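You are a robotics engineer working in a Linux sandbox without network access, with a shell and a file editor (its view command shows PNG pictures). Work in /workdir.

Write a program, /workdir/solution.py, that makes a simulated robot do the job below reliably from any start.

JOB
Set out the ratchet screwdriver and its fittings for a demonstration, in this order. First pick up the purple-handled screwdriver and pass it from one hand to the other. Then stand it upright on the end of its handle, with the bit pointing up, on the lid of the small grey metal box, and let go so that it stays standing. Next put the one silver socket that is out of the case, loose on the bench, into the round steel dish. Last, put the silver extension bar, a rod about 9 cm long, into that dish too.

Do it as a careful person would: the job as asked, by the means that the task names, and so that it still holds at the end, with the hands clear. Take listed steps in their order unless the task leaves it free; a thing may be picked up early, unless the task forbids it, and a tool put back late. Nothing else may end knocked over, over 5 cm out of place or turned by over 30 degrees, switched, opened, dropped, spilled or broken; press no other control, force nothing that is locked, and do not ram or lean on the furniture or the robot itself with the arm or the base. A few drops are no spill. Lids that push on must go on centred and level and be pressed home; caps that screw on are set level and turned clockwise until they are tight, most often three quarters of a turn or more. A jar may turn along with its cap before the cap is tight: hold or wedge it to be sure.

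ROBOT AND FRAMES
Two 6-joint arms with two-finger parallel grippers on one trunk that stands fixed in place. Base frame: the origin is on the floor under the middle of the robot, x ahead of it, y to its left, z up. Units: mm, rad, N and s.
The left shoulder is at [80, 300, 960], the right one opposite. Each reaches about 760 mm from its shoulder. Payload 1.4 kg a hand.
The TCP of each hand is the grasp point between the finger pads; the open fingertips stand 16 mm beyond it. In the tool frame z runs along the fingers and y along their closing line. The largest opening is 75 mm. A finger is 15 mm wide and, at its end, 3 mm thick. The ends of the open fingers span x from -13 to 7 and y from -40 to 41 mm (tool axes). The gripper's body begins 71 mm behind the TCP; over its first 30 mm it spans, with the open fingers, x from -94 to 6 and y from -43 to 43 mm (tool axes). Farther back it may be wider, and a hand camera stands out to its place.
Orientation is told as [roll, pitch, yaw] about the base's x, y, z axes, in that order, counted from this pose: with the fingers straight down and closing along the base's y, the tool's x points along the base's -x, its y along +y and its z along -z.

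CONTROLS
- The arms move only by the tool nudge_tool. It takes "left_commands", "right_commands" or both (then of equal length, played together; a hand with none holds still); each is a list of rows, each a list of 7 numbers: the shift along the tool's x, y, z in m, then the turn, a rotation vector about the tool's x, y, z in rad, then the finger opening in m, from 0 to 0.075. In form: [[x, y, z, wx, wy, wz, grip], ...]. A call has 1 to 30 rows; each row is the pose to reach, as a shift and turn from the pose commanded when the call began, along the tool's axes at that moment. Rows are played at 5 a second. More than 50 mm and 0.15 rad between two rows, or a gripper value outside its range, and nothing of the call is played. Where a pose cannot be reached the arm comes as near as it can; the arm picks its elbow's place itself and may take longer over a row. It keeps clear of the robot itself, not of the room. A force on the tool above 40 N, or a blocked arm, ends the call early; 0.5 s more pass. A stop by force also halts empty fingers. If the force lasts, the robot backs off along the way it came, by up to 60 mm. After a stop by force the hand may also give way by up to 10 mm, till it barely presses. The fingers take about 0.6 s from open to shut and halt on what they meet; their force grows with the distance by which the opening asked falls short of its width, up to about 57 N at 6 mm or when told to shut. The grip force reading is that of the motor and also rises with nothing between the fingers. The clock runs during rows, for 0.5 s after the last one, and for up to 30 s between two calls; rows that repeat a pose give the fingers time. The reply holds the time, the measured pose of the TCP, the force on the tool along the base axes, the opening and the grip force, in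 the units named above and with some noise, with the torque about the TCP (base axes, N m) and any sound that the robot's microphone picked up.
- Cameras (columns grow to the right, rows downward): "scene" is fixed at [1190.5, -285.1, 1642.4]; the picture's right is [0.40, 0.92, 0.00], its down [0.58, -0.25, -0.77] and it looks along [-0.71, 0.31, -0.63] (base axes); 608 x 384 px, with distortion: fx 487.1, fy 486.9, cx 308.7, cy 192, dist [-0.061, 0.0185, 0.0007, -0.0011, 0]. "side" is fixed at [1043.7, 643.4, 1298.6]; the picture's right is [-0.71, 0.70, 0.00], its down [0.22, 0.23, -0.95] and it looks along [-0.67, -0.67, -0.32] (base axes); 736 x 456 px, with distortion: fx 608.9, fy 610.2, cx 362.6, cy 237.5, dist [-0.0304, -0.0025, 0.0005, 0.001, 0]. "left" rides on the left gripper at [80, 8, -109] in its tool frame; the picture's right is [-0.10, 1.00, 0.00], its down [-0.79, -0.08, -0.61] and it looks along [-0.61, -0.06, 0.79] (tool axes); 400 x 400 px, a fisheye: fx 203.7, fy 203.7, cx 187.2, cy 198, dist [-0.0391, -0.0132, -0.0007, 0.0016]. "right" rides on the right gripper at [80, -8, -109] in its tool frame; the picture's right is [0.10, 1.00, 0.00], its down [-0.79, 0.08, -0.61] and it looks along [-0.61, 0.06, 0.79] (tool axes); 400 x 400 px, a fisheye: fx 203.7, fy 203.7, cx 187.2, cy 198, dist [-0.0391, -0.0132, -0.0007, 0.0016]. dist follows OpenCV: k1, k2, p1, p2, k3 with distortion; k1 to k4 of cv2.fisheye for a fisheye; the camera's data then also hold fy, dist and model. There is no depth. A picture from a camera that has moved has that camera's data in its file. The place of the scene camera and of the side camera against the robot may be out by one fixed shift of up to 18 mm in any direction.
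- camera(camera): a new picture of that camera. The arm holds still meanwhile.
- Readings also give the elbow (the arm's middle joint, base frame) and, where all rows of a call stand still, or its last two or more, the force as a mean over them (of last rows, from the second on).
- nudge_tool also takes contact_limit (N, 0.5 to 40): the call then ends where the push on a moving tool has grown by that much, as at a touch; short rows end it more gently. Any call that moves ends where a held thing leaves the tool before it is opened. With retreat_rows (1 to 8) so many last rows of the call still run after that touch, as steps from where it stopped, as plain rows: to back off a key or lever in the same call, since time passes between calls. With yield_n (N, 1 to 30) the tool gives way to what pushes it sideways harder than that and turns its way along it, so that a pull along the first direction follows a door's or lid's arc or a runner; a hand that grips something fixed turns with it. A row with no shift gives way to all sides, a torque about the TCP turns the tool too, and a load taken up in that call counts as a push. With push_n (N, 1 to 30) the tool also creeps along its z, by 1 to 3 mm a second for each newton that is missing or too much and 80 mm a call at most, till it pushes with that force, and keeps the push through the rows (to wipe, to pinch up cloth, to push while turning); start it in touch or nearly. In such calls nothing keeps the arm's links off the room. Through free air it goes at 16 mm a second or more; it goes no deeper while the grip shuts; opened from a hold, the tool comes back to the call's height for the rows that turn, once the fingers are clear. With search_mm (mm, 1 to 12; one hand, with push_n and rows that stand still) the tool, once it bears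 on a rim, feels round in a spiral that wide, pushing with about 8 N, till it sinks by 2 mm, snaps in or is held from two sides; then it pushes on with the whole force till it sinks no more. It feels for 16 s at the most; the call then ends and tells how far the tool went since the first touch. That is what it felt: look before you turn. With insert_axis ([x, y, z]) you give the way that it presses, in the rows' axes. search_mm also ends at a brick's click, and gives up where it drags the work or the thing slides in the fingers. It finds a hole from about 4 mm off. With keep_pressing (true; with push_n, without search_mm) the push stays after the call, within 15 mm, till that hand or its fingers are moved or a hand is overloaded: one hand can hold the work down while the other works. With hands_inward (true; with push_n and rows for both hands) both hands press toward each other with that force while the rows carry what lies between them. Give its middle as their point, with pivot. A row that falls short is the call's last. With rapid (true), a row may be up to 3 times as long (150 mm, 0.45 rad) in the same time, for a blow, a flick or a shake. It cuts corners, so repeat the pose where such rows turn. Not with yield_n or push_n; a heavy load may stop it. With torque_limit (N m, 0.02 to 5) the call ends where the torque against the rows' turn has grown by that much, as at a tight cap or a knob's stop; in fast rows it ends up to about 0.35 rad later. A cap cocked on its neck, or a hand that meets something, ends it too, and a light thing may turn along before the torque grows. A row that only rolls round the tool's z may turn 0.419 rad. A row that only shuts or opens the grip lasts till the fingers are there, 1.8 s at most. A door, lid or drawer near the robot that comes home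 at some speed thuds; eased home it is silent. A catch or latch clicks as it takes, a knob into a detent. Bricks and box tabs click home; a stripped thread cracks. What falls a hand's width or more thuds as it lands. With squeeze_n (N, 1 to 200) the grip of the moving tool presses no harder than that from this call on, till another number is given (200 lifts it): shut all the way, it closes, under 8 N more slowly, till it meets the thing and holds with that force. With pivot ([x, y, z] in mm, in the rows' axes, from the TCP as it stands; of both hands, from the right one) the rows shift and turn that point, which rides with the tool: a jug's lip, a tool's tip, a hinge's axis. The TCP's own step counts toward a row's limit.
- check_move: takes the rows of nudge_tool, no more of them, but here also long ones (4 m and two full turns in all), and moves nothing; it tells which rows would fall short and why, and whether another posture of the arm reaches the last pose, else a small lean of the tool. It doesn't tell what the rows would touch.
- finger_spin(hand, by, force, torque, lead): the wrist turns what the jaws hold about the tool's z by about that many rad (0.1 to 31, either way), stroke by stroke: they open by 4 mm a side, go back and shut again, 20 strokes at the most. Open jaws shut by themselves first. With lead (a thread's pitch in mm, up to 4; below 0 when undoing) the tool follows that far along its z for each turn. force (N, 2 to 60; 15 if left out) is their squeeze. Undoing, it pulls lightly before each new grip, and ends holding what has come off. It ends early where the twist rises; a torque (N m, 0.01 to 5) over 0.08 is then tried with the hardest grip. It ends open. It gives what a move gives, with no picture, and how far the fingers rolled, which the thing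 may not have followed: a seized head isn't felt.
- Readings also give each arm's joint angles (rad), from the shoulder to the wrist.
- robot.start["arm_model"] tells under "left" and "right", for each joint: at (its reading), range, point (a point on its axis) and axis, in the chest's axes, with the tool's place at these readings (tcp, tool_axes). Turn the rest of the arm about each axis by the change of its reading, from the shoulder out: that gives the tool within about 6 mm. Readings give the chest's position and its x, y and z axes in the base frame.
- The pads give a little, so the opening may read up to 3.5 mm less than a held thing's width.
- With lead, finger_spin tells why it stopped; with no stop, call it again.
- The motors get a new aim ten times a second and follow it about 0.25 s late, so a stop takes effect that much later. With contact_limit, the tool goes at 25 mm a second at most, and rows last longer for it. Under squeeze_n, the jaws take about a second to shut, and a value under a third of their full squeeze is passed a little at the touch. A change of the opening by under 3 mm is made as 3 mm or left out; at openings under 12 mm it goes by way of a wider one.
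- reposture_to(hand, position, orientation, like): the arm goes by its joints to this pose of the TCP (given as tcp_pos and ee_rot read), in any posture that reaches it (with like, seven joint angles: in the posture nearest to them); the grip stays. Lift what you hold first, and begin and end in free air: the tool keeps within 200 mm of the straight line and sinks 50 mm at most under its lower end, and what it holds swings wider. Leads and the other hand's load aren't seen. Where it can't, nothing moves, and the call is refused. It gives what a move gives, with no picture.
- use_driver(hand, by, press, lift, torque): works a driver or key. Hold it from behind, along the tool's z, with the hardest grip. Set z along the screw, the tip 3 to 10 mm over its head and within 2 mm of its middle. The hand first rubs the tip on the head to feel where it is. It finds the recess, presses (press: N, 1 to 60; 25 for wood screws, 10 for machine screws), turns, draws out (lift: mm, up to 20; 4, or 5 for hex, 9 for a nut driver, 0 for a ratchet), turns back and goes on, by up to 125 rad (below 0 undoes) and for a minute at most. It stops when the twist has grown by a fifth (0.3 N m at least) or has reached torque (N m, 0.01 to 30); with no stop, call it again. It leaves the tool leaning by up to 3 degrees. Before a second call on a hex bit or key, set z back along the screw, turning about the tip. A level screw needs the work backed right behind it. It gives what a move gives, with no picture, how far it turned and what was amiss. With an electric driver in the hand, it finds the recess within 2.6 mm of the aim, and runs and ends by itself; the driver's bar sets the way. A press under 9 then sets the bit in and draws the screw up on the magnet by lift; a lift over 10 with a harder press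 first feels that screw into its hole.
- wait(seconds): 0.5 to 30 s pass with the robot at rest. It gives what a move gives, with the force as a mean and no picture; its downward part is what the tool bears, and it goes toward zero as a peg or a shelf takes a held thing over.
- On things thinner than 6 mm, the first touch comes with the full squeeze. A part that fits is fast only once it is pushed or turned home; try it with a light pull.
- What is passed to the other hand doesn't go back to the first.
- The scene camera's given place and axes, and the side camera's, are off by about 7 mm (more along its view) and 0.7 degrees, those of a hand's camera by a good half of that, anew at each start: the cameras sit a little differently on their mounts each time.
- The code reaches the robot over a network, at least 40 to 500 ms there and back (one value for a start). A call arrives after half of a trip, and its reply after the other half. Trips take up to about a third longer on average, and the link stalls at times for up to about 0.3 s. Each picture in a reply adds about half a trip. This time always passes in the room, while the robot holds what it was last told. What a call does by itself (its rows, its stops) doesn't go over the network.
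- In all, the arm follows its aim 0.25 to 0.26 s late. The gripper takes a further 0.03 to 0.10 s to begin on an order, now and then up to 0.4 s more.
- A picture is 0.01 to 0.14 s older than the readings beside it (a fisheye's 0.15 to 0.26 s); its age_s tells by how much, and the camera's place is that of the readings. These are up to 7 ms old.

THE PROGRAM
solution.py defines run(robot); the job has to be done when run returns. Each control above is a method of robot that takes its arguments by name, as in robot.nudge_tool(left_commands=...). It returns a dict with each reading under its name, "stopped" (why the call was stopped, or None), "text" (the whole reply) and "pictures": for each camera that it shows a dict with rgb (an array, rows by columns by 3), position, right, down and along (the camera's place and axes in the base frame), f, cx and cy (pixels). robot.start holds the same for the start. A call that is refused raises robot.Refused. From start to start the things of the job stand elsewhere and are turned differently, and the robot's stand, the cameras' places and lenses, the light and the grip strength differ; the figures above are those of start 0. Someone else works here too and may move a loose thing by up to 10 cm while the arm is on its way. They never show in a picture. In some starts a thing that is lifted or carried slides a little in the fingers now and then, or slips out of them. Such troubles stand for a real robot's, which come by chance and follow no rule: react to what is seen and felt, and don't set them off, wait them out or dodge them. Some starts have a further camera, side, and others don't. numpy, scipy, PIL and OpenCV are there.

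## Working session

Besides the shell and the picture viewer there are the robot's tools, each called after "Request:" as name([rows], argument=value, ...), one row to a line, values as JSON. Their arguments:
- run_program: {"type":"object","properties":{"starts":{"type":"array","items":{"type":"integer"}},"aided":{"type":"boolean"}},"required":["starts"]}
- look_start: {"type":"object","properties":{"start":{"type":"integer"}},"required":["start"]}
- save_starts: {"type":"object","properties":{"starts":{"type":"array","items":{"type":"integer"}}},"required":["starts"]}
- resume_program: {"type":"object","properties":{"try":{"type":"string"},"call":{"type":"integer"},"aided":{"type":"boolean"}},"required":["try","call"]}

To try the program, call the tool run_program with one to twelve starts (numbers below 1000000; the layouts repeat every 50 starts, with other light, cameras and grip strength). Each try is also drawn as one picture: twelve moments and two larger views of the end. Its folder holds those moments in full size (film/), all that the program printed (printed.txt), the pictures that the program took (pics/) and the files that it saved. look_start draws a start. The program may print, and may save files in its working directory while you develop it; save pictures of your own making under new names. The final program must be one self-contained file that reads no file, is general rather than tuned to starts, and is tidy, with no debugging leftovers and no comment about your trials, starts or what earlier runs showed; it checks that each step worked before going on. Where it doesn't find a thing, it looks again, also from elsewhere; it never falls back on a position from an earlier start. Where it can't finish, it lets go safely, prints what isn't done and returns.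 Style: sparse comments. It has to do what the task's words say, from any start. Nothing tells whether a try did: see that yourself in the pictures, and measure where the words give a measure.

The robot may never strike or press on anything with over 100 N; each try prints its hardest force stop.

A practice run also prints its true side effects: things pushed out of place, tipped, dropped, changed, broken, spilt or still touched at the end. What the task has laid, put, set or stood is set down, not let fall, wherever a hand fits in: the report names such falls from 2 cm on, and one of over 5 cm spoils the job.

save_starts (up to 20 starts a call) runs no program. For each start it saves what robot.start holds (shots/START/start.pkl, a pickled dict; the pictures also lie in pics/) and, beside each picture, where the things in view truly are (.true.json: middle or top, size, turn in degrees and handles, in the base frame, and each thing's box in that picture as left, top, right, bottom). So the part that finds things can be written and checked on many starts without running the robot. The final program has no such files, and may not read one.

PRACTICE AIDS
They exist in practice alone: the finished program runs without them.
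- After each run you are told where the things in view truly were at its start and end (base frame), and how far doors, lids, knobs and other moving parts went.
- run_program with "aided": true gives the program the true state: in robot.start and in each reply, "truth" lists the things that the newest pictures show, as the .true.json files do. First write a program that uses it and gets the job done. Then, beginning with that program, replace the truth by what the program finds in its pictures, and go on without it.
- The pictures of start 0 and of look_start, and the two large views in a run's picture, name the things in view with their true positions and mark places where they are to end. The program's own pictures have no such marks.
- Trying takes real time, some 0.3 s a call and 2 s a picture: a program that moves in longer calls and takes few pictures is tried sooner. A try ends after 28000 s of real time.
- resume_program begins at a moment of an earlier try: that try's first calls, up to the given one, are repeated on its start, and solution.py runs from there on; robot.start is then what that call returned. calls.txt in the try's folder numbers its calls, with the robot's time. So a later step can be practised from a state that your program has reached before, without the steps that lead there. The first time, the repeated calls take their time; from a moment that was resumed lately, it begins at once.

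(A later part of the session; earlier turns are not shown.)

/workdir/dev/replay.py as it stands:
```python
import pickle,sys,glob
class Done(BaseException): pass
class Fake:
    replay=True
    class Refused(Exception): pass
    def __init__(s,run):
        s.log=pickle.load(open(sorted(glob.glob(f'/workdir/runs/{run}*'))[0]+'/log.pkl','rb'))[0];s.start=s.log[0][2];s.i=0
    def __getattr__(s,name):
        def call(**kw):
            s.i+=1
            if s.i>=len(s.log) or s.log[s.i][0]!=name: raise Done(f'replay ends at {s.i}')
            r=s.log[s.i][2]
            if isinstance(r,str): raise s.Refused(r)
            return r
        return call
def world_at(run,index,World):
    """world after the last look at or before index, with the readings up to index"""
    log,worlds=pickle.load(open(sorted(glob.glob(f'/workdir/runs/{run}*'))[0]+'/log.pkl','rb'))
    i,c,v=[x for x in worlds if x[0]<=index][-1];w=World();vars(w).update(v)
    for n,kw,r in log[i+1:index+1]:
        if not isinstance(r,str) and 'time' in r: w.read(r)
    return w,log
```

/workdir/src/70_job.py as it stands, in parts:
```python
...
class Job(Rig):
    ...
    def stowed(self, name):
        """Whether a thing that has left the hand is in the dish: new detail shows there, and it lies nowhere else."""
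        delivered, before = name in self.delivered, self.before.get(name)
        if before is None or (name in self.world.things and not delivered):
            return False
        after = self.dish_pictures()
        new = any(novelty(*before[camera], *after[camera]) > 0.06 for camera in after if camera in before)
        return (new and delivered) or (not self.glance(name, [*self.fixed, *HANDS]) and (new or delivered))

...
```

```bash
cd /workdir && cat src/50_plan.py; cat dev/build.sh; ls dev runs | tail -80
```

```text
# ---------------------------------------------------------------- planning

SPOTS = [(0, 0), (-26, -10), (-26, 10), (26, -10), (26, 10)]
STRIDE = np.array([520, 480, 380, 230, 190, 110])
OPENING = dict(driver=WIDE, socket=40, bar=36)
LETTING_GO, RESTS = dict(socket=31, bar=24), dict(socket=12.5, bar=6)
PAD = dict(driver=np.zeros(3), socket=np.array([0, 0, 9.0]), bar=np.array([3, 0, 14.0]))
# A grasp is: place along the thing's axis, turn about the vertical, lean toward its far end, and which end that is.
# For each use: the usual grasp and the bounds.
GRASPS = {use: np.array(rows, float) for use, rows in dict(
    offer=[(39, 0, 0.5, 1), (37, -0.05, 0.4, 1), (41, 0.05, 0.8, 1)],
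    stand=[(78, 0, -0.06, 1), (76, -0.05, -0.1, 1), (79, 0.05, 0.04, 1)],
    driver=[(76, 0, 0.35, 1), (28, -0.55, 0, -1), (80, 0.55, 0.86, 1)],
    socket=[(0, 0, 0.75, 1), (0, -0.7, 0, -1), (0, 0.7, 0.9, 1)],
    bar=[(29, 0, 0.8, 1), (0, -0.8, 0, -1), (37, 0.8, 0.92, 1)]).items()}


def spare(world, hand, q, opening, near=None, lift=0.0):
    """Room in mm, for each set of joint angles: from the limits, the bench, each thing and the other arm.

    Less room is asked around the thing named near, and what is held counts as raised by lift."""
    groups, load = world.balls(hand, q, opening), world.held_by(hand)
    tool = world.frames(hand, q)[3]
    centres, radii = np.concatenate([c for c, _ in groups], 1), np.concatenate([r for _, r in groups])
    radii = radii + np.minimum(1.5 + 0.05 * np.linalg.norm(centres - tool[:, None, :3, 3], axis=-1), 13)
    if load:
        points = apply(tool @ world.in_hand(load), np.vstack(skin(load))) + lift * Z
        centres, radii = np.concatenate([points, centres], 1), np.c_[np.full(points.shape[:2], 3.0), radii]
    tips = np.linalg.norm(centres - tool[:, None, :3, 3], axis=-1) < 20 + opening / 2
    above = (centres[..., 2] - BENCH - radii + 6 * tips)[:, :-len(groups[-1][1])]
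    room = [150 * np.minimum(q - LOWEST, HIGHEST - q).min(1), above.min(1)]
    for name in world.things:
        if name != load:
            T = world.thing(name)
            extra = 12 * (name == 'driver' and name != near and T[2, 2] > 0.7) - (name == near)
            room.append((distance(name, T, centres) - radii).min(1) - extra)
    other = OTHER[hand]
    if other in world.joints:
        balls, sizes = map(np.concatenate, zip(*world.balls(other)))
        gaps = cdist(centres.reshape(-1, 3), balls)
        gaps -= sizes
        room.append((gaps.min(1).reshape(radii.shape) - radii).min(1))
    return np.stack(room, 1)


def strain(world, hand, poses, opening, near=None, lift=0.0, comfort=6.0):
    """Cost of passing through these tool poses: under 100 if all can be reached with room to spare."""
    q = [world.solve(hand, T) for T in poses]
    excess = np.max([np.maximum(LOWEST - angles, angles - HIGHEST).max(1) for angles in q], 0)
    cost, within = 1000 + 3000 * excess, excess < 0
    if within.any():
        room = np.min([spare(world, hand, angles[within], opening, near, lift) for angles in q], 0)
        cost[within] = 8 * (np.clip(1 - room / comfort, 0, 1) ** 2).sum(1)
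        cost[within] += (room.min(1) < 0) * (100 + 10 * np.minimum(-room.min(1), 80))
    return cost


def cheapest(cost, low, high, count=1200):
    """Random search that narrows in on the cheapest choice within the bounds."""
    rng = np.random.default_rng(0)
    low, high = np.array(low, float), np.array(high, float)
    tries = rng.uniform(low, high, (count, len(low)))
    values = cost(tries)
    for _ in range(9):
        order = np.argsort(values)[:24]
        a, b, c = (tries[order[rng.integers(24, size=count // 8)]] for _ in range(3))
        fresh = np.clip(a + 0.6 * (b - c) + rng.normal(0, 0.015, a.shape) * (high - low), low, high)
        tries, values = np.vstack([tries[order], fresh]), np.r_[values[order], cost(fresh)]
    return tries[values.argmin()], values.min()


def route(world, hand, goal, opening, near=None):
    """Joint waypoints to the goal that keep well clear of everything."""
    start, rng = world.joints[hand], np.random.default_rng(0)
    ends = spare(world, hand, np.array([start, goal]), opening, near)
    wanted = np.r_[0, 45, np.full(ends.shape[1] - 2, 20)]

    def length(a, b):
        return np.linalg.norm((a - b) * STRIDE, axis=-1)

    def clear(a, b, slack, extra=0):
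        q = np.linspace(a, b, 3 + int(length(a, b) / 14))
        asked = np.minimum(*(room + 0.12 * length(q, end)[:, None] for room, end in zip(ends, (start, goal))))
        return (spare(world, hand, q, opening, near) > np.minimum(asked - 2, wanted + extra) - slack).all()

    def effort(way):
        return length(way[..., 1:, :], way[..., :-1, :]).sum(-1) + forward(hand, way)[..., 1:3, 2, 3].sum(-1)

    def tightened(way, slack):
        """A shorter and lower way, as far as one is found with more room still."""
        for i in np.tile([1, 2], 70):
            tries = np.tile(way, (12, 1, 1))
            tries[:, i] += rng.uniform(0, 0.3) * ((way[i - 1] + way[i + 1]) / 2 - way[i])
            tries[:, i] += rng.normal(0, rng.uniform(0.02, 0.2), (12, 6))
            better = next(iter(tries[effort(tries) < effort(way)]), None)
            if better is not None and all(clear(better[i], better[i + k], slack, 10) for k in (-1, 1)):
                way = better
        return way[1:]

    for slack in (0, 8):
        if clear(start, goal, slack):
            return [goal]
        ways = [[end] + [via for via in end + rng.normal(size=(90, 6)) * rng.uniform(0.05, 0.45, (90, 1))
                         if clear(end, via, slack)] for end in (start, goal)]
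        tries = np.array([(start, a, b, goal) for a in ways[0] for b in ways[1]])
        tries = tries[np.argsort(effort(tries))]
        for way in (*tries[:40], *tries[40::max(len(tries) // 250, 1)]):
            if clear(way[1], way[2], slack):
                return tightened(way, slack)
    raise Trouble(f'the {hand} arm has no clear way')


def radial(axis, toward, around, lean):
    """Tool axes for gripping across an axis, coming in along toward, turned round the axis by around."""
    return squared(axis, toward) @ about(Z, around) @ about(Y, np.pi / 2 - lean)


def grasp(name, T, choice):
    along, swerve, lean, sign = np.moveaxis(choice, -1, 0)
    if np.abs(T[..., 2, 2]).max() > 0.7:
        axis, point = X, T[..., :3, 3] + 5 * Z
    else:
        axis = T[..., :3, 2] * np.where(sign > 0, 1, -1)[..., None]
        point = T[..., :3, 3] + along[..., None] * (T[..., :3, 2] if name == 'driver' else -axis)
    axes = about(Z, swerve) @ radial(axis, -Z, 0, lean)
    tool = pose(point - axes @ PAD[name], axes)
    tips = np.stack(grid((-6, 7), (-1, 1), [16.3]), 1) * [1, OPENING[name] / 2 + 3, 1]
    floor = np.where(point[..., 2] > LID + 3, LID + 3, BENCH + 1.3)
    return shifted(tool, np.maximum(floor - apply(tool, tips)[..., 2].min(-1), 0)[..., None] * Z)


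def backed(T, height):
    """The tool drawn up and a little back from a pose."""
    return shifted(T, height * (Z - 0.4 * T[..., :3, 2] * [1, 1, 0]))


def plan_grasp(world, hand, name, use=None):
    T, (usual, low, high) = world.thing(name), GRASPS.get(use, GRASPS[name])
    weights = [0.25, 40, 14, 0]
    if abs(T[2, 2]) > 0.7:
        low, high, weights = [0, -np.pi, 0, 1], [0, np.pi, 0.95, 1], [0, 0, 14, 0]

    def cost(choice):
        tool = grasp(name, T, choice)
        habit = np.abs(choice - usual) @ weights + 1.5 * inverse(hand, tool)[:, 4] ** 2
        return habit + strain(world, hand, [backed(tool, h) for h in (0, 25, 60)], OPENING[name], name)

    return cheapest(cost, low, high)


def holding(world, hand, name, tool):
    """The world as it will be once the thing is taken from this tool pose."""
    after = copy.deepcopy(world)
    after.put(name, inv(tool) @ world.thing(name), doubt(1, 1))
    after.holder[name] = hand
    return after


def over_dish(world, name, choice):
    """Tool pose for letting go, and the held thing's surface there."""
    yaw, pitch, roll, dx, dy, height = np.moveaxis(choice, -1, 0)
    tool = facing(np.zeros(3), yaw, pitch, roll)
    points = apply(tool @ world.in_hand(name), np.vstack(skin(name)))
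    middle, dish = points.mean(-2), world.thing('dish')[:3, 3]
    step = np.stack([dish[0] + dx - middle[..., 0], dish[1] + dy - middle[..., 1],
                     DISH_FLOOR + height - points[..., 2].min(-1)], -1)
    return shifted(tool, step), points + step[..., None, :]


def plan_release(world, hand, name):
    """Where in the dish the thing can be let go lowest; the cost is mostly its fall in mm."""
    dish, held = world.thing('dish')[:2, 3], world.in_hand(name)
    heading = bearing(hand, dish)

    def cost(choice):
        tool, points = over_dish(world, name, choice)
        T = tool @ held
        fall = np.maximum(T[:, 2, 3] - DISH_FLOOR - RESTS[name], choice[:, 5])
        habit = fall + 3 * choice[:, 2] ** 2 + 1.5 * np.abs(inverse(hand, tool)[:, 5] - world.joints[hand][5])
        habit += 12 * np.maximum(np.linalg.norm(points[..., :2] - dish, axis=-1).max(1) - 64, 0)
        if name == 'socket':
            habit += 0.15 * np.maximum(38 - np.abs((T[:, :2, 3] - dish) @ [-np.sin(heading), np.cos(heading)]), 0)
        else:
            line = T[:, None, :2, 3] + unit(T[:, None, :2, 2]) * np.linspace(-45, 45, 13)[:, None]
            habit += 2 * np.maximum(np.linalg.norm(line - dish, axis=-1).max(1) + 0.25 * fall - 61, 0)
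            if 'socket' in world.things:
                habit += 0.6 * np.maximum(28 - np.linalg.norm(line - world.thing('socket')[:2, 3], axis=-1).min(1), 0)
        return habit + 0.6 * strain(world, hand, [backed(tool, h) for h in (0, 20, 45)], LETTING_GO[name], 'dish', 8, 4)

    return cheapest(cost, [heading - 1.2, 0.2, -1.2, -55, -55, 0], [heading + 1.2, 1.4, 1.2, 55, 55, 36], 4000)


def plan_stow(world, name):
    """The hand that should take the thing, and whether it should put it in the dish itself."""
    taking, placing = {}, {}
    for hand in HANDS:
        apart = alone(world, hand)
        choice, taking[hand] = plan_grasp(apart, hand, name)
        tool = grasp(name, world.thing(name), choice if taking[hand] < 100 else GRASPS[name][0])
        placing[hand] = plan_release(holding(apart, hand, name, tool), hand, name)[1]
    return min(((taking[first] + placing[last] + 12 * (first != last), first, first == last)
                for first in HANDS for last in HANDS if taking[first] < 100), default=(1000, None, False))


def alone(world, hand):
    """The world without the other arm, which can make way."""
    apart = copy.deepcopy(world)
    del apart.joints[OTHER[hand]]
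    return apart


def on_bench(world, name, choice):
    """Tool pose that lays the held thing at a spot, turned as wanted, and the thing's pose there."""
    x, y, yaw = np.moveaxis(choice, -1, 0)
    held, hand = world.in_hand(name), world.holder[name]
    down = -world.tool(hand)[2, :3]
    if abs(held[:3, 2] @ down) > 0.7 and name == 'socket':
        own = pose(held[:3, 3], squared(-np.sign(held[:3, 2] @ down) * held[:3, 2], Z))
        rest = pose(np.stack([x, y, 0 * x + BENCH + 12.5], -1), about(Z, yaw))
    else:
        own = pose(held[:3, 3], squared(held[:3, 2], Z))
        height, slope = dict(driver=(15, 0.03), bar=(5.8, -0.03), socket=(9, 0))[name]
        rest = lying(x, y, BENCH + height, yaw, slope)
    tool = rest @ inv(own)
    return shifted(tool, np.maximum(BENCH + 0.7 - apply(tool, 16 * Z[None])[..., 2], 0.7) * Z), rest


def crowding(world, points, wanted):
    return sum(np.maximum(wanted - distance(name, world.thing(name), points).min(1), 0) for name in world.things)


def plan_relay(world, hand, name, taker, use):
    """A free spot on the bench where the taker gets a good hold of the thing, or as near to one as can be."""
    later = alone(world, taker)
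    later.forget(name)

    def cost(choice):
        tool, rest = on_bench(world, name, choice)
        usual = GRASPS.get(use, GRASPS[name])[0] + choice[:, 2:] * [0, rest[0, 2, 2] > 0.7, 0, 0]
        hold, points = grasp(name, rest, usual), apply(rest, np.vstack(skin(name)))
        edge = np.maximum(420 - points[..., 0].min(1), 0) + np.maximum(points[..., 0].max(1) - 690, 0)
        way = np.linalg.norm(tool[:, :3, 3] - world.tool(hand)[:3, 3], axis=1)
        laying = strain(world, hand, [tool, backed(tool, 60)], OPENING[name], None, 12, 12)
        taking = strain(later, taker, [hold, backed(hold, 60)], OPENING[name], None, 0, 12)
        return crowding(later, points, 45) + edge + 0.01 * way + laying + np.minimum(taking, 45 + 0.008 * taking)

    return cheapest(cost, [400, -420, -np.pi], [640, 420, np.pi], 3200)


def plumb(world, foot, yaw):
    """Tool pose that holds the screwdriver upright with its butt at foot."""
    held = world.in_hand('driver')
    return pose(foot, about(Z, yaw)) @ inv(pose(held[:3, 3], squared(held[:3, 2], Z)))


def lid_point(world, spot):
    return apply(world.thing('box'), np.r_[spot, LID - BENCH][None])[0]


def plan_spots(world):
    """Places on the lid, best first: its middle, unless the screwdriver would hinder the rest of the job there."""
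    def hindrance(spot=None):
        after = copy.deepcopy(world)
        after.forget('driver')
        if spot:
            after.put('driver', pose(lid_point(world, spot)), doubt(1, 1))
        return sum(plan_stow(after, name)[0] for name in ('socket', 'bar') if name in world.things)

    middle = hindrance(SPOTS[0])
    if middle < hindrance() + 12:
        return SPOTS
    return sorted(SPOTS, key=lambda spot: hindrance(spot) + 10 if any(spot) else middle)


def withdrawn(tool):
    return shifted(tool @ pose(-50 * Z), 35 * Z)


def plan_stand(world, spots):
    """The first of the spots that the taker can reach with the screwdriver upright, and its bearing there."""
    for spot in spots:
        def cost(choice):
            tool = plumb(world, lid_point(world, spot), choice[:, 0])
            poses = [tool, shifted(tool, 40 * Z), withdrawn(tool)]
            return strain(world, TAKER, poses, WIDE, 'box', 12, 15) + 4 * (choice[:, 0] + 0.5) ** 2

        (yaw,), value = cheapest(cost, [-2], [2], 200)
        if value < 100:
            break
    return (spot, yaw), value


def second_hold(world, tool, choice):
    """The taker's tool pose on the handle, across from the giver's."""
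    along, around, lean = np.moveaxis(choice, -1, 0)
    T = tool @ world.in_hand('driver')
    axes = radial(T[..., :3, 2], -tool[..., :3, 2], around, lean)
    return pose(T[..., :3, 3] + along[..., None] * T[..., :3, 2], axes)


def plan_offer(world):
    """The giver's tool pose that offers the screwdriver level and low over free bench."""
    held, apart, later = world.in_hand('driver'), alone(world, GIVER), alone(world, TAKER)
    own = pose(held[:3, 3], squared(held[:3, 2], Z))
    later.forget('driver')

    def offer(choice):
        x, y, z, yaw, slope, swing = np.moveaxis(choice, -1, 0)[:6]
        return lying(x, y, z, yaw, slope) @ pose(np.zeros(3), about(Z, swing)) @ inv(own)

    def cost(choice):
        tool = offer(choice)
        hold = second_hold(world, tool, GRASPS['stand'][0, :3] + choice[:, 6:] * [0, 1, 0])
        shadow = apply(tool @ held, np.arange(0, 221, 20)[:, None] * Z) * [1, 1, 0] + (BENCH + 10) * Z
        habit = np.abs(choice - [440, 0, 965, 0, 0.1, 1.0, 1.1]) @ [0.05, 0.02, 0.15, 5, 10, 8, 8]
        return (habit + 0.12 * crowding(later, shadow, 55)
                + strain(apart, GIVER, [tool, tool @ pose(-80 * Z)], WIDE, None, 0, 25)
                + strain(later, TAKER, [hold, hold @ pose(-80 * Z)], WIDE, None, 0, 25))

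    choice, value = cheapest(cost, [390, -200, 955, -0.5, 0, 0.6, 0.6], [500, 150, 1040, 0.5, 0.7, 1.3, 1.3], 2400)
    return offer(choice), value


def plan_take(world):
    usual, low, high = GRASPS['stand'][:, :3]

    def cost(choice):
        hold = second_hold(world, world.tool(GIVER), choice)
        habit = np.abs(choice - usual - [0, 1.1, 0]) @ [0.6, 5, 50]
        return habit + sum(strain(world, TAKER, [hold @ pose(-back * Z)], opening, 'driver', 0, 12)
                           for back, opening in ((80, WIDE), (0, WIDE), (0, 42))) / 2

    return cheapest(cost, low + [0, 0.3, 0], high + [3, 1.4, 0], 400)


def plan_view(world, hand, target, heading, span, slope):
    """A tool pose whose camera sees the target on about that heading and slope, from about that far."""
    def tool(choice):
        yaw, pitch, dip, far = np.moveaxis(choice, -1, 0)
        sight = about(Z, yaw) @ about(Y, dip) @ X
        return facing(target - far[..., None] * sight, yaw, pitch) @ pose([-80, 0, 109])

    def cost(choice):
        rise = np.pi / 2 - choice[:, 1] - choice[:, 2]
        habit = 30 * (choice[:, 0] - heading) ** 2 + 0.08 * np.abs(choice[:, 3] - span) + 60 * (rise - 0.3) ** 2
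        return habit + 10 * (choice[:, 2] - slope) ** 2 + strain(world, hand, [tool(choice)], WIDE, None, 0, 35)

    low, high = [heading - 1, 0.2, slope - 0.3, span - 30], [heading + 1, 1.5, slope + 0.6, span + 160]
    choice, value = cheapest(cost, low, high, 600)
    return tool(choice), value


#!/bin/bash
cd /workdir
if [ "$1" = final ]; then cat src/*.py > solution.py; else cat src/*.py dev/debug.py > solution.py; for f in "$@"; do cat dev/opt_$f.py >> solution.py; done; fi
python3 -c "import ast;ast.parse(open('/workdir/solution.py').read())" && wc -l solution.py
021_start104
021_start105
021_start106
021_start107
021_start108
021_start109
021_start111
021_start112
022_start103
022_start113
022_start114
022_start115
022_start116
022_start117
022_start118
022_start119
022_start120
022_start121
022_start123
022_start124
023_start103
023_start110
023_start122
023_start125
023_start126
023_start127
023_start128
023_start129
023_start158
023_start162
023_start163
023_start164
024_start115
024_start124
024_start129
024_start163
025_start115
025_start124
025_start129
025_start163
026_start124
026_start163
026_start165
026_start167
026_start168
026_start169
026_start170
026_start173
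026_start174
026_start175
026_start176
026_start177
027_start169
028_start169
029_start169
030_start169
031_start169
032_start169
033_start169
034_start169
035_start165
035_start169
036_start165
036_start172
037_start169
037_start170
037_start200
037_start201
037_start202
037_start203
037_start204
037_start205
038_start206
038_start207
038_start208
038_start209
038_start210
038_start211
038_start212
038_start213
```

```bash
cd /workdir && cat dev/ed.py && cat dev/debug.py && ls dev && sed -i 's/\*after\[camera\]) > 0.06 for/*after[camera]) > 0.03 for/' src/70_job.py && grep -n "novelty(" src/70_job.py
```

```text
def sub(path,a,b):
    path='/workdir/src/'+path if '/' not in path else path
    s=open(path).read();assert s.count(a)==1,(path,s.count(a),a);open(path,'w').write(s.replace(a,b))
def between(path,a,b,new):
    path='/workdir/src/'+path if '/' not in path else path
    s=open(path).read();i=s.index(a);j=s.index(b,i+1) if b else len(s);open(path,'w').write(s[:i]+new+s[j:])


# ================= dev-only logging =================
import pickle, time, traceback
np.set_printoptions(precision=1, suppress=True, linewidth=200)
_OPT={}
_NAMES={'box':'die-cast box','dish':'steel parts dish','socket':'thirteen millimetre socket','bar':'extension bar','driver':'ratchet screwdriver'}
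def _truepose(name,T):
    n=_NAMES[name]
    if n not in T: return None
    t=T[n];c=np.array(t['centre'])
    if name=='box': return pose([*c[:2],900],about(Z,np.radians(t['yaw'])))
    if name=='dish': return pose([*c[:2],900])
    if name=='socket': return pose([*c[:2],np.mean(t['foot_top_z'])])
    if name=='bar': return pose(c)
    if 'cross-head bit' in T: d=unit(np.array(T['cross-head bit']['centre'])-c)
    elif 'ratchet collar' in T: d=unit(np.array(T['ratchet collar']['axis']))
    else: return None
    return pose(c-53.5*d,aligning(Z,d))
class _Spy:
    def __init__(s,robot):
        s.r=robot;s.start=dict(robot.start);s.start['pictures']={k:v for k,v in robot.start['pictures'].items() if k not in _OPT.get('drop',())};s.Refused=robot.Refused;s.log=[('start',{},dict(robot.start))];s.truth={t['name']:t for t in robot.start.get('truth',[])};s.t=0
    def __getattr__(s,name):
        def call(**kw):
            try: r=getattr(s.r,name)(**kw)
            except s.Refused as e:
                print('   REFUSED',name,e);s.log.append((name,kw,str(e)));raise
            s.log.append((name,kw,dict(r)));s.t=r.get('time',s.t)
            if name=='camera': s.truth={t['name']:t for t in r.get('truth',[])}
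            extra=[l for l in r['text'].split('\n') if l and not l.startswith(('time','left_','right_','chest','left joints','right joints','taken','stops so far'))]
            if extra or r['stopped']: print('   TEXT',r['stopped'],extra)
            return r
        return call
_depth=[0]
def _trace(cls,name):
    f=getattr(cls,name)
    def g(self,*a,**k):
        print(' '*_depth[0]+f'[{len(self.robot.log)-1} t{self.robot.t:.0f}] {name}',*[x for x in a if isinstance(x,str)])
        _depth[0]+=1
        try: return f(self,*a,**k)
        finally: _depth[0]-=1
    setattr(cls,name,g)
for _n,_f in list(vars(Job).items()):
    if callable(_f) and _n not in('__init__','persist','confirm','feel','park','glance','feasible','standing','miss','know'): _trace(Job,_n)
def _wrapmove(name):
    f=getattr(Rig,name)
    def g(self,hand,tool,*a,**k):
        n=len(self.robot.log);r=f(self,hand,tool,*a,**k);e=twist_to(tool,self.world.tool(hand))
        print(' '*_depth[0]+f'. {name} {hand} x{len(self.robot.log)-n} to',tool[:3,3].round(),'err',e[:3],np.degrees(e[3:]),'lag',np.degrees(self.lag[hand]),'w',self.world.opening[hand],'F',np.array(self.reply[hand+'_wrist_force']).round());return r
    setattr(Rig,name,g)
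_wrapmove('travel');_wrapmove('slide');_wrapmove('lower')
_clasp=Rig.clasp
def _g(self,hand,opening):
    _clasp(self,hand,opening);print(' '*_depth[0]+f'. clasp {hand} {opening:.0f} -> {self.world.opening[hand]}')
Rig.clasp=_g
_locate=World.locate;_seen={}
def _loc(self,view,name,search):
    m=_locate(self,view,name,search);_seen[name]=m;return m
World.locate=_loc
_look=Rig.look
def _g(self,camera,names,*a,**k):
    _seen.clear();t0=time.process_time();r=_look(self,camera,names,*a,**k);line=' '*_depth[0]+f'o {len(self.robot.log)-1} {camera}'
    for n,m in _seen.items():
        line+=f' | {n} {m:.2f}'
        if n in self.world.things:
            T=self.world.thing(n);U=_truepose(n,self.robot.truth)
            if U is None: line+=' @'+str(T[:3,3].round())
            else: line+=' '+str(T[:3,3]-U[:3,3])
            if n=='driver' and T[2,2]>.9: line+=' tilt'+str(np.degrees(T[:2,2]))+(' true'+str(np.degrees(U[:2,2]))+' z%.1f'%U[2,3] if U is not None else '')
    print(line,'%.1fs'%(time.process_time()-t0));self.robot.worlds.append((len(self.robot.log)-1,camera,copy.deepcopy(vars(self.world))));return r
Rig.look=_g
def _wrapplan(name):
    f=globals()[name]
    def g(*a,**k):
        _depth[0]+=100
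        try: r=f(*a,**k)
        finally: _depth[0]-=100
        if _depth[0]<100:
            with np.printoptions(precision=2): print(' '*_depth[0]+f'* {name}',*[(x[:3,3] if isinstance(x,np.ndarray) and x.shape==(4,4) else round(x,1) if isinstance(x,float) else x) for x in r])
        return r
    globals()[name]=g
for _n in [n for n in globals() if n.startswith('plan_')]: _wrapplan(_n)
_nov=novelty
def novelty(*a):
    r=_nov(*a);print(' '*_depth[0]+'* novelty %.3f'%r);return r
_ops=[];_main=[None];_in=[0]
def _wrapop(name):
    f=getattr(World,name)
    def g(self,*a):
        if _main[0] is None: _main[0]=self
        if self is _main[0] and not _in[0]: _ops.append((name,len(_spy[0].log)-1,[x.name if isinstance(x,View) else None if isinstance(x,dict) else x for x in a]))
        _in[0]+=1
        try: return f(self,*a)
        finally: _in[0]-=1
    setattr(World,name,g)
for _n in('read','calibrate','register','locate','grip','loosen','put','forget'): _wrapop(_n)
_spy=[None]
_run=run
def run(robot):
    spy=_Spy(robot);spy.worlds=[];_spy[0]=spy;_main[0]=None;_ops.clear()
    import io,contextlib,sys
    buf=io.StringIO();real=sys.stdout
    try:
        with contextlib.redirect_stdout(buf):
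            try: _run(spy)
            except Exception: print('CRASH',traceback.format_exc())
    finally:
        text=buf.getvalue();open('trace.txt','w').write(text)
        print('\n'.join(l for l in text.split('\n') if l.startswith(('Trouble','Not done','CRASH')) or 'REFUSED' in l)[:700]);print('calls',len(spy.log),'t',spy.t)
        if type(robot).__name__!='Fake': pickle.dump((spy.log,spy.worlds),open('log.pkl','wb'));pickle.dump(_ops,open('ops.pkl','wb'))
def _tilt(self):
    t={x['name']:x for x in self.reply.get('truth',[])};U=_truepose('driver',t)
    f=unit(self.world.tool(TAKER)[:3,2]*[1,1,0])
    return None if U is None else np.degrees([U[:3,2]@f,U[:3,2]@np.cross(Z,f)])
_unl=Rig.unload
def _g(self,hand,name):
    a=_tilt(self);p=self.world.tool(hand)[:3,3];_unl(self,hand,name);print(' '*_depth[0]+'. unload',a,_tilt(self),'moved',self.world.tool(hand)[:3,3]-p,'w',self.world.opening[hand])
Rig.unload=_g
_cl2=Rig.clasp
def _g(self,hand,opening,squeeze=200):
    _clasp(self,hand,opening,squeeze);print(' '*_depth[0]+f'. clasp {hand} {opening:.0f} -> {self.world.opening[hand]}',*(['tilt',_tilt(self)] if squeeze<200 else []))
Rig.clasp=_g
appr.py
build.sh
camerr.py
camu.py
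cmp.py
debug.py
dishes.py
e1.py
e2.py
e3.py
e4.py
ed.py
errs.py
errs2.py
est.py
est2.py
exp_common.py
fing.py
fing2.py
fric.py
fric2.py
grips.py
heights.py
kin0.py
lib.py
logs.py
mont.py
moves.py
opt_driveronly.py
opt_drop.py
opt_dropleft.py
opt_noside.py
opt_tip.py
pts.py
reach.py
rels.py
replay.py
score.py
shape.py
show.py
slips.py
state.py
sysid.py
sysid2.py
sysid3.py
sysid4.py
sysid_data.py
t_all.py
t_cand.py
t_cover.py
t_dish.py
t_false.py
t_far.py
t_gal.py
t_nov.py
t_plan.py
t_reg.py
t_rel.py
t_route.py
t_route2.py
t_seq.py
t_static.py
tr.py
track.py
x_appr.py
x_rel.py
x_rel2.py
x_sum.py
zoom.py
zs.py
336:        new = any(novelty(*before[camera], *after[camera]) > 0.03 for camera in after if camera in before)
416:def novelty(old, dish_then, new, dish_now):
```

```bash
cd /workdir && grep -n -i "trouble\|socket" runs/038_start207/trace.txt | cut -c1-220 | sed -n 1,200p | tail -70
```

```text
327: [231 t480] find socket
328:  o 232 scene | box 0.00 [ 0.9  4.4 -0.3] | dish 0.82 [3.3 6.9 0. ] | socket 0.00 0.2s
329:  o 233 left | box 0.58 [ 0.9  4.4 -0.3] | dish 0.81 [3.3 6.9 0. ] | socket 0.00 0.2s
330:  o 234 right | box 0.57 [ 1.   4.4 -0.3] | dish 0.74 [3.3 6.9 0. ] | socket 0.00 0.2s
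331:  o 235 scene | box 0.00 [ 1.   4.4 -0.3] | dish 0.82 [3.3 6.9 0. ] | socket 0.00 0.2s
332:  [235 t480] peer left socket
335:   o 237 left | box 0.71 [ 1.   4.4 -0.3] | dish 0.81 [3.4 6.9 0. ] | driver 0.00 [0.4 4.2 0.4] tilt[0.  0.1] true[0. 0.] z943.5 | bar 0.60 [ 2.4  3.7 -0.9] | socket 0.49 [-370.  -269.9  -13.9] 0.5s
338: [238 t495] pick left socket dish
342:  o 241 left | box 0.00 [ 1.   4.4 -0.3] | dish 0.00 [3.4 6.9 0. ] | driver 0.00 [0.4 4.2 0.4] tilt[0.  0.1] true[0. 0.] z943.5 | bar 0.64 [ 2.4  3.7 -0.9] | socket 0.00 [-370.1 -269.8  -13.9] 0.3s
343:  o 242 scene | box 0.00 [ 1.   4.4 -0.3] | dish 0.83 [3.4 6.9 0. ] | driver 0.73 [0.4 4.2 0.4] tilt[-0.   0.1] true[0. 0.] z943.5 | bar 0.81 [ 2.5  3.8 -0.9] | socket 0.00 [-370.  -269.8  -13.9] 0.2s
346:  o 245 left | box 0.00 [ 1.   4.4 -0.3] | dish 0.00 [3.3 6.9 0. ] | driver 0.00 [0.4 4.2 0.3] tilt[-0.   0.1] true[0. 0.] z943.5 | bar 0.50 [ 2.5  3.8 -0.9] | socket 0.00 [-370.1 -269.7  -13.9] 0.3s
347:  o 246 scene | box 0.00 [ 1.   4.4 -0.3] | dish 0.82 [3.4 7.  0. ] | driver 0.73 [0.4 4.2 0.3] tilt[-0.   0.1] true[0. 0.] z943.5 | bar 0.81 [ 2.6  3.8 -0.9] | socket 0.00 [-370.1 -269.7  -13.9] 0.2s
348:  o 247 right | box 0.63 [ 1.   4.4 -0.3] | dish 0.72 [3.4 7.  0.1] | driver 0.59 [0.4 4.2 0.3] tilt[-0.  0.] true[0. 0.] z943.5 | bar 0.61 [ 2.6  3.8 -0.9] | socket 0.00 [-370.1 -269.6  -13.9] 0.3s
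350:  o 249 left | box 0.00 [ 1.   4.4 -0.3] | dish 0.00 [3.4 7.  0.1] | driver 0.00 [0.3 4.2 0.3] tilt[-0.  0.] true[0. 0.] z943.5 | bar 0.44 [ 2.6  3.8 -0.9] | socket 0.00 [-370.1 -269.7  -13.9] 0.3s
351:  o 250 scene | box 0.00 [ 1.   4.4 -0.3] | dish 0.83 [3.4 7.  0.1] | driver 0.73 [0.3 4.2 0.3] tilt[-0.  0.] true[0. 0.] z943.5 | bar 0.82 [ 2.7  3.8 -0.9] | socket 0.00 [-370.1 -269.6  -13.9] 0.2s
352:  o 251 right | box 0.64 [ 1.   4.5 -0.3] | dish 0.72 [3.4 7.1 0.1] | driver 0.57 [0.3 4.3 0.3] tilt[-0.  0.] true[0. 0.] z943.5 | bar 0.66 [ 2.7  3.9 -0.9] | socket 0.00 [-370.1 -269.5  -13.9] 0.2s
354:  [252 t518] seize left socket dish
357:Trouble: the left hand has missed the socket.
363:[257 t531] stow socket
364: [257 t531] stowed socket
368:  o 259 scene | box 0.00 [ 1.   4.5 -0.3] | dish 0.83 [3.4 7.1 0.1] | socket 0.00 0.2s
369:  o 260 left | box 0.57 [ 1.   4.5 -0.3] | dish 0.82 [3.4 7.1 0.1] | socket 0.00 0.2s
370:  o 261 right | box 0.59 [ 1.1  4.5 -0.3] | dish 0.70 [3.5 7.1 0.1] | socket 0.00 0.2s
371: [261 t531] find socket
372:  o 262 scene | box 0.00 [ 1.1  4.5 -0.3] | dish 0.83 [3.5 7.1 0.1] | socket 0.00 0.2s
373:  o 263 left | box 0.58 [ 1.1  4.5 -0.3] | dish 0.79 [3.5 7.2 0. ] | socket 0.00 0.2s
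374:  o 264 right | box 0.58 [ 1.1  4.6 -0.3] | dish 0.71 [3.6 7.2 0. ] | socket 0.00 0.2s
375:  o 265 scene | box 0.00 [ 1.1  4.6 -0.3] | dish 0.82 [3.6 7.2 0. ] | socket 0.00 0.2s
376:  [265 t531] peer left socket
379:   o 267 left | box 0.72 [ 1.1  4.6 -0.3] | dish 0.81 [3.6 7.2 0.1] | driver 0.00 [0.4 4.3 0.3] tilt[-0.  0.] true[0. 0.] z943.5 | bar 0.68 [ 2.8  3.9 -0.9] | socket 0.00 0.2s
381:  [268 t544] peer right socket
384:   o 270 right | box 0.60 [ 1.1  4.6 -0.3] | dish 0.61 [3.7 7.2 0. ] | driver 0.59 [0.4 4.4 0.3] tilt[-0.  0.] true[0. 0.] z943.5 | bar 0.74 [ 2.8  3.9 -0.9] | socket 0.00 0.4s
386:  [271 t551] peer left socket
389:   o 273 left | box 0.00 [ 1.1  4.6 -0.3] | dish 0.82 [3.6 7.2 0. ] | driver 0.72 [0.4 4.4 0.3] tilt[0. 0.] true[0. 0.] z943.5 | bar 0.45 [ 2.8  3.9 -0.9] | socket 0.00 0.2s
391:  [274 t568] peer right socket
394:   o 276 right | box 0.70 [ 1.1  4.6 -0.3] | dish 0.74 [3.6 7.3 0. ] | driver 0.67 [0.4 4.5 0.3] tilt[-0.  0.] true[0. 0.] z943.5 | bar 0.67 [ 2.9  3.9 -0.9] | socket 0.00 0.2s
396:  [277 t578] peer left socket
399:   o 279 left | box 0.60 [ 1.1  4.6 -0.3] | dish 0.77 [3.6 7.1 0.1] | driver 0.70 [0.5 4.6 0.3] tilt[-0. -0.] true[0. 0.] z943.5 | bar 0.50 [ 2.9  3.9 -0.9] | socket 0.00 0.2s
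401:  [280 t585] peer right socket
404:   o 282 right | box 0.00 [ 1.1  4.6 -0.3] | dish 0.00 [3.6 7.2 0.1] | driver 0.00 [0.5 4.6 0.3] tilt[-0. -0.] true[0. 0.] z943.5 | bar 0.67 [ 3.   3.9 -0.9] | socket 0.00 0.3s
406:  [283 t592] peer left socket
409:   o 285 left | box 0.00 [ 1.1  4.6 -0.3] | dish 0.78 [3.5 7.  0.1] | driver 0.00 [0.5 4.6 0.3] tilt[-0. -0.] true[0. 0.] z943.5 | bar 0.00 [ 3.   3.9 -0.9] | socket 0.00 0.2s
411:  [286 t600] peer right socket
414:   o 288 right | box 0.00 [ 1.1  4.6 -0.4] | dish 0.00 [3.5 7.  0.1] | driver 0.00 [0.5 4.6 0.3] tilt[-0. -0.] true[0. 0.] z943.5 | bar 0.67 [ 2.9  3.9 -0.9] | socket 0.00 0.2s
416:  [289 t609] peer left socket
419:   o 291 left | box 0.65 [ 1.1  4.6 -0.4] | dish 0.00 [3.5 7.1 0.1] | driver 0.00 [0.5 4.6 0.3] tilt[-0. -0.] true[0. 0.] z943.5 | bar 0.68 [ 2.9  3.9 -0.9] | socket 0.00 0.2s
421:  [292 t624] peer right socket
424:   o 294 right | box 0.61 [ 1.1  4.6 -0.4] | dish 0.65 [3.5 7.1 0.1] | driver 0.00 [0.5 4.6 0.3] tilt[-0. -0.] true[0. 0.] z943.5 | bar 0.64 [ 2.9  3.8 -0.9] | socket 0.00 0.2s
426:  [295 t634] peer left socket
429:   o 297 left | box 0.00 [ 1.1  4.6 -0.3] | dish 0.78 [3.5 7.1 0.1] | driver 0.00 [0.5 4.6 0.3] tilt[-0. -0.] true[0. 0.] z943.5 | bar 0.00 [ 2.9  3.8 -0.9] | socket 0.00 0.2s
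431:  [298 t643] peer right socket
434:   o 300 right | box 0.00 [ 1.1  4.6 -0.3] | dish 0.00 [3.5 7.1 0.1] | driver 0.00 [0.5 4.6 0.3] tilt[-0. -0.] true[0. 0.] z943.5 | bar 0.00 [ 2.9  3.9 -0.9] | socket 0.00 0.2s
436:  o 302 left | box 0.59 [ 1.1  4.6 -0.3] | dish 0.81 [3.6 7.2 0.1] | socket 0.83 [-369.5  244.1  -17.5] 0.5s
437:  o 303 right | box 0.57 [ 1.1  4.7 -0.3] | dish 0.71 [3.6 7.2 0.1] | socket 0.00 [-369.5  244.1  -17.5] 0.3s
438:  o 304 scene | box 0.00 [ 1.1  4.7 -0.3] | dish 0.82 [3.6 7.2 0.1] | socket 0.00 [-369.5  244.1  -17.5] 0.2s
440: [304 t652] pick left socket dish
444:  o 307 left | box 0.00 [ 1.1  4.7 -0.3] | dish 0.00 [3.6 7.2 0.1] | driver 0.00 [0.5 4.6 0.3] tilt[-0. -0.] true[0. 0.] z943.5 | bar 0.00 [ 2.9  3.9 -1. ] | socket 0.00 [-369.5  244.1  -17.5] 0.3s
445:  o 308 scene | box 0.00 [ 1.1  4.7 -0.3] | dish 0.82 [3.6 7.2 0.1] | driver 0.72 [0.5 4.6 0.3] tilt[-0. -0.] true[0. 0.] z943.5 | bar 0.82 [ 3.   3.9 -0.9] | socket 0.00 [-369.5  244.1  -17.5] 0.2s
448:  o 311 left | box 0.00 [ 1.1  4.7 -0.3] | dish 0.00 [3.6 7.2 0.1] | driver 0.00 [0.5 4.6 0.3] tilt[-0. -0.] true[0. 0.] z943.5 | bar 0.00 [ 3.   3.9 -0.9] | socket 0.00 [-369.5  244.1  -17.5] 0.3s
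449:  o 312 scene | box 0.00 [ 1.1  4.7 -0.3] | dish 0.82 [3.6 7.2 0.1] | driver 0.73 [0.5 4.6 0.3] tilt[-0. -0.] true[0. 0.] z943.5 | bar 0.82 [ 3.   3.9 -0.9] | socket 0.00 [-369.5  244.1  -17.5] 0.2s
450:  o 313 right | box 0.61 [ 1.1  4.7 -0.3] | dish 0.71 [3.6 7.2 0.1] | driver 0.56 [0.5 4.7 0.3] tilt[-0. -0.] true[0. 0.] z943.5 | bar 0.65 [ 3.1  3.9 -0.9] | socket 0.00 [-369.5  244.1  -17.5] 0.3s
452:  o 315 left | box 0.00 [ 1.1  4.7 -0.3] | dish 0.00 [3.6 7.2 0.1] | driver 0.00 [0.5 4.7 0.3] tilt[-0. -0.] true[0. 0.] z943.5 | bar 0.00 [ 3.1  3.9 -0.9] | socket 0.00 [-369.5  244.1  -17.5] 0.3s
453:  o 316 scene | box 0.00 [ 1.1  4.7 -0.3] | dish 0.81 [3.6 7.3 0.1] | driver 0.72 [0.5 4.7 0.3] tilt[-0. -0.] true[0. 0.] z943.5 | bar 0.81 [ 3.1  4.  -0.9] | socket 0.00 [-369.6  244.1  -17.5] 0.2s
454:  o 317 right | box 0.60 [ 1.1  4.7 -0.3] | dish 0.71 [3.7 7.3 0.1] | driver 0.59 [0.5 4.7 0.3] tilt[-0. -0.] true[0. 0.] z943.5 | bar 0.65 [ 3.1  4.  -0.9] | socket 0.00 [-369.6  244.1  -17.5] 0.2s
456:  [322 t685] seize left socket dish
459:Trouble: the left hand has missed the socket.
466:  o 328 scene | box 0.00 [ 1.1  4.7 -0.3] | dish 0.82 [3.7 7.3 0.1] | driver 0.72 [0.5 4.7 0.3] tilt[-0. -0.] true[0. 0.] z943.5 | bar 0.82 [ 3.2  4.  -0.9] | socket 0.00 0.8s
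467:  o 329 left | box 0.59 [ 1.2  4.7 -0.3] | dish 0.83 [3.8 7.2 0.1] | driver 0.00 [0.5 4.7 0.3] tilt[-0. -0.] true[0. 0.] z943.5 | bar 0.74 [ 3.1  3.9 -1. ] | socket 0.00 1.7s
468:  o 330 right | box 0.59 [ 1.3  4.7 -0.3] | dish 0.68 [4.  7.1 0.1] | driver 0.58 [0.6 4.6 0.3] tilt[-0.  -0.1] true[0. 0.] z943.5 | bar 0.67 [ 3.1  3.8 -1. ] | socket 0.00 1.1s
469:[330 t699] stow socket
```

```bash
cd /workdir && cat dev/show.py && OMP_NUM_THREADS=1 python3 dev/show.py 038_start207 131,302,237 2>&1 | tail -3; cat dev/t_false.py | head -60
```

```text
# usage: show.py RUN idx[,idx..] [k]  -> overlay of estimate (green) on logged pictures
exec(open('dev/lib.py').read())
import replay,pickle
run=sys.argv[1];idx=list(map(int,sys.argv[2].split(',')));k=float(sys.argv[3]) if len(sys.argv)>3 else 1.5
log,worlds=pickle.load(open(sorted(glob.glob(f'/workdir/runs/{run}*'))[0]+'/log.pkl','rb'));ims=[]
for i in idx:
    j,c,v=[x for x in worlds if x[0]==i][-1];w=World();vars(w).update(v)
    view=View(c,log[i][2]['pictures'][c]);im=None
    for n in w.things:
        w.screen(view,n,w.thing(n));im=draw(view,OUTLINES[n],w.thing(n),im,k)
    if c in HANDS and w.opening[c]>74:
        view.cover([]);im=draw(view,fingers_outline,w.tool(c),im,k,(0,0,255))
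    cv2.putText(im,f'{i} {c}',(5,18),0,.6,(0,255,255),1)
    H=int(400*k);im=cv2.resize(im,(H,int(im.shape[0]*H/im.shape[1])),interpolation=cv2.INTER_AREA) if c not in HANDS else im
    ims.append(np.vstack([im,np.zeros((H-im.shape[0],H,3),np.uint8)]))
sheet(ims,min(len(ims),int(sys.argv[4]) if len(sys.argv)>4 else 2),'/tmp/show.png')
# usage: t_false.py RUN.. -> match levels of true fits and of fits from a displaced prior
exec(open('dev/est.py').read().split("if __name__")[0])
rng=np.random.default_rng(1);false={n:[] for n in OUTLINES};true={n:[] for n in OUTLINES}
def hook(w,view,name,U,i):
    if name not in w.things or name in w.holder or view.name not in HANDS: return
    view.camera=w.camera(view,w.state)
    m,t=w.attempt(view,name)
    if m==0: return
    true[name].append((m,run,i))
    for _ in range(2):
        v=copy.deepcopy(w);a=rng.uniform(0,6.3);d=rng.uniform(15,100)
        if name=='driver' and rng.random()<.5: a=rng.choice([0,np.pi])
        v.things[name]=shifted(v.things[name],d*np.array([np.cos(a),np.sin(a),0]))
        m,t2=v.attempt(view,name)
        cam=lambda x:inv(x.camera(view,x.state))@x.thing(name)
        if m and np.linalg.norm(cam(t2)[:3,3]-cam(t)[:3,3])>8: false[name].append((m,run,i,round(d)))
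for run in sys.argv[1:]: replay(run,hook)
for n in OUTLINES:
    print(n,'true',len(true[n]),np.percentile([x[0] for x in true[n]],[0,2,5,10,25,50]),[(round(x[0],2),*x[1:]) for x in sorted(true[n])[:6]])
    print('   false',len(false[n]),np.percentile([x[0] for x in false[n]],[50,75,90,95,98,100]),[(round(x[0],2),*x[1:]) for x in sorted(false[n])[-5:]])
```

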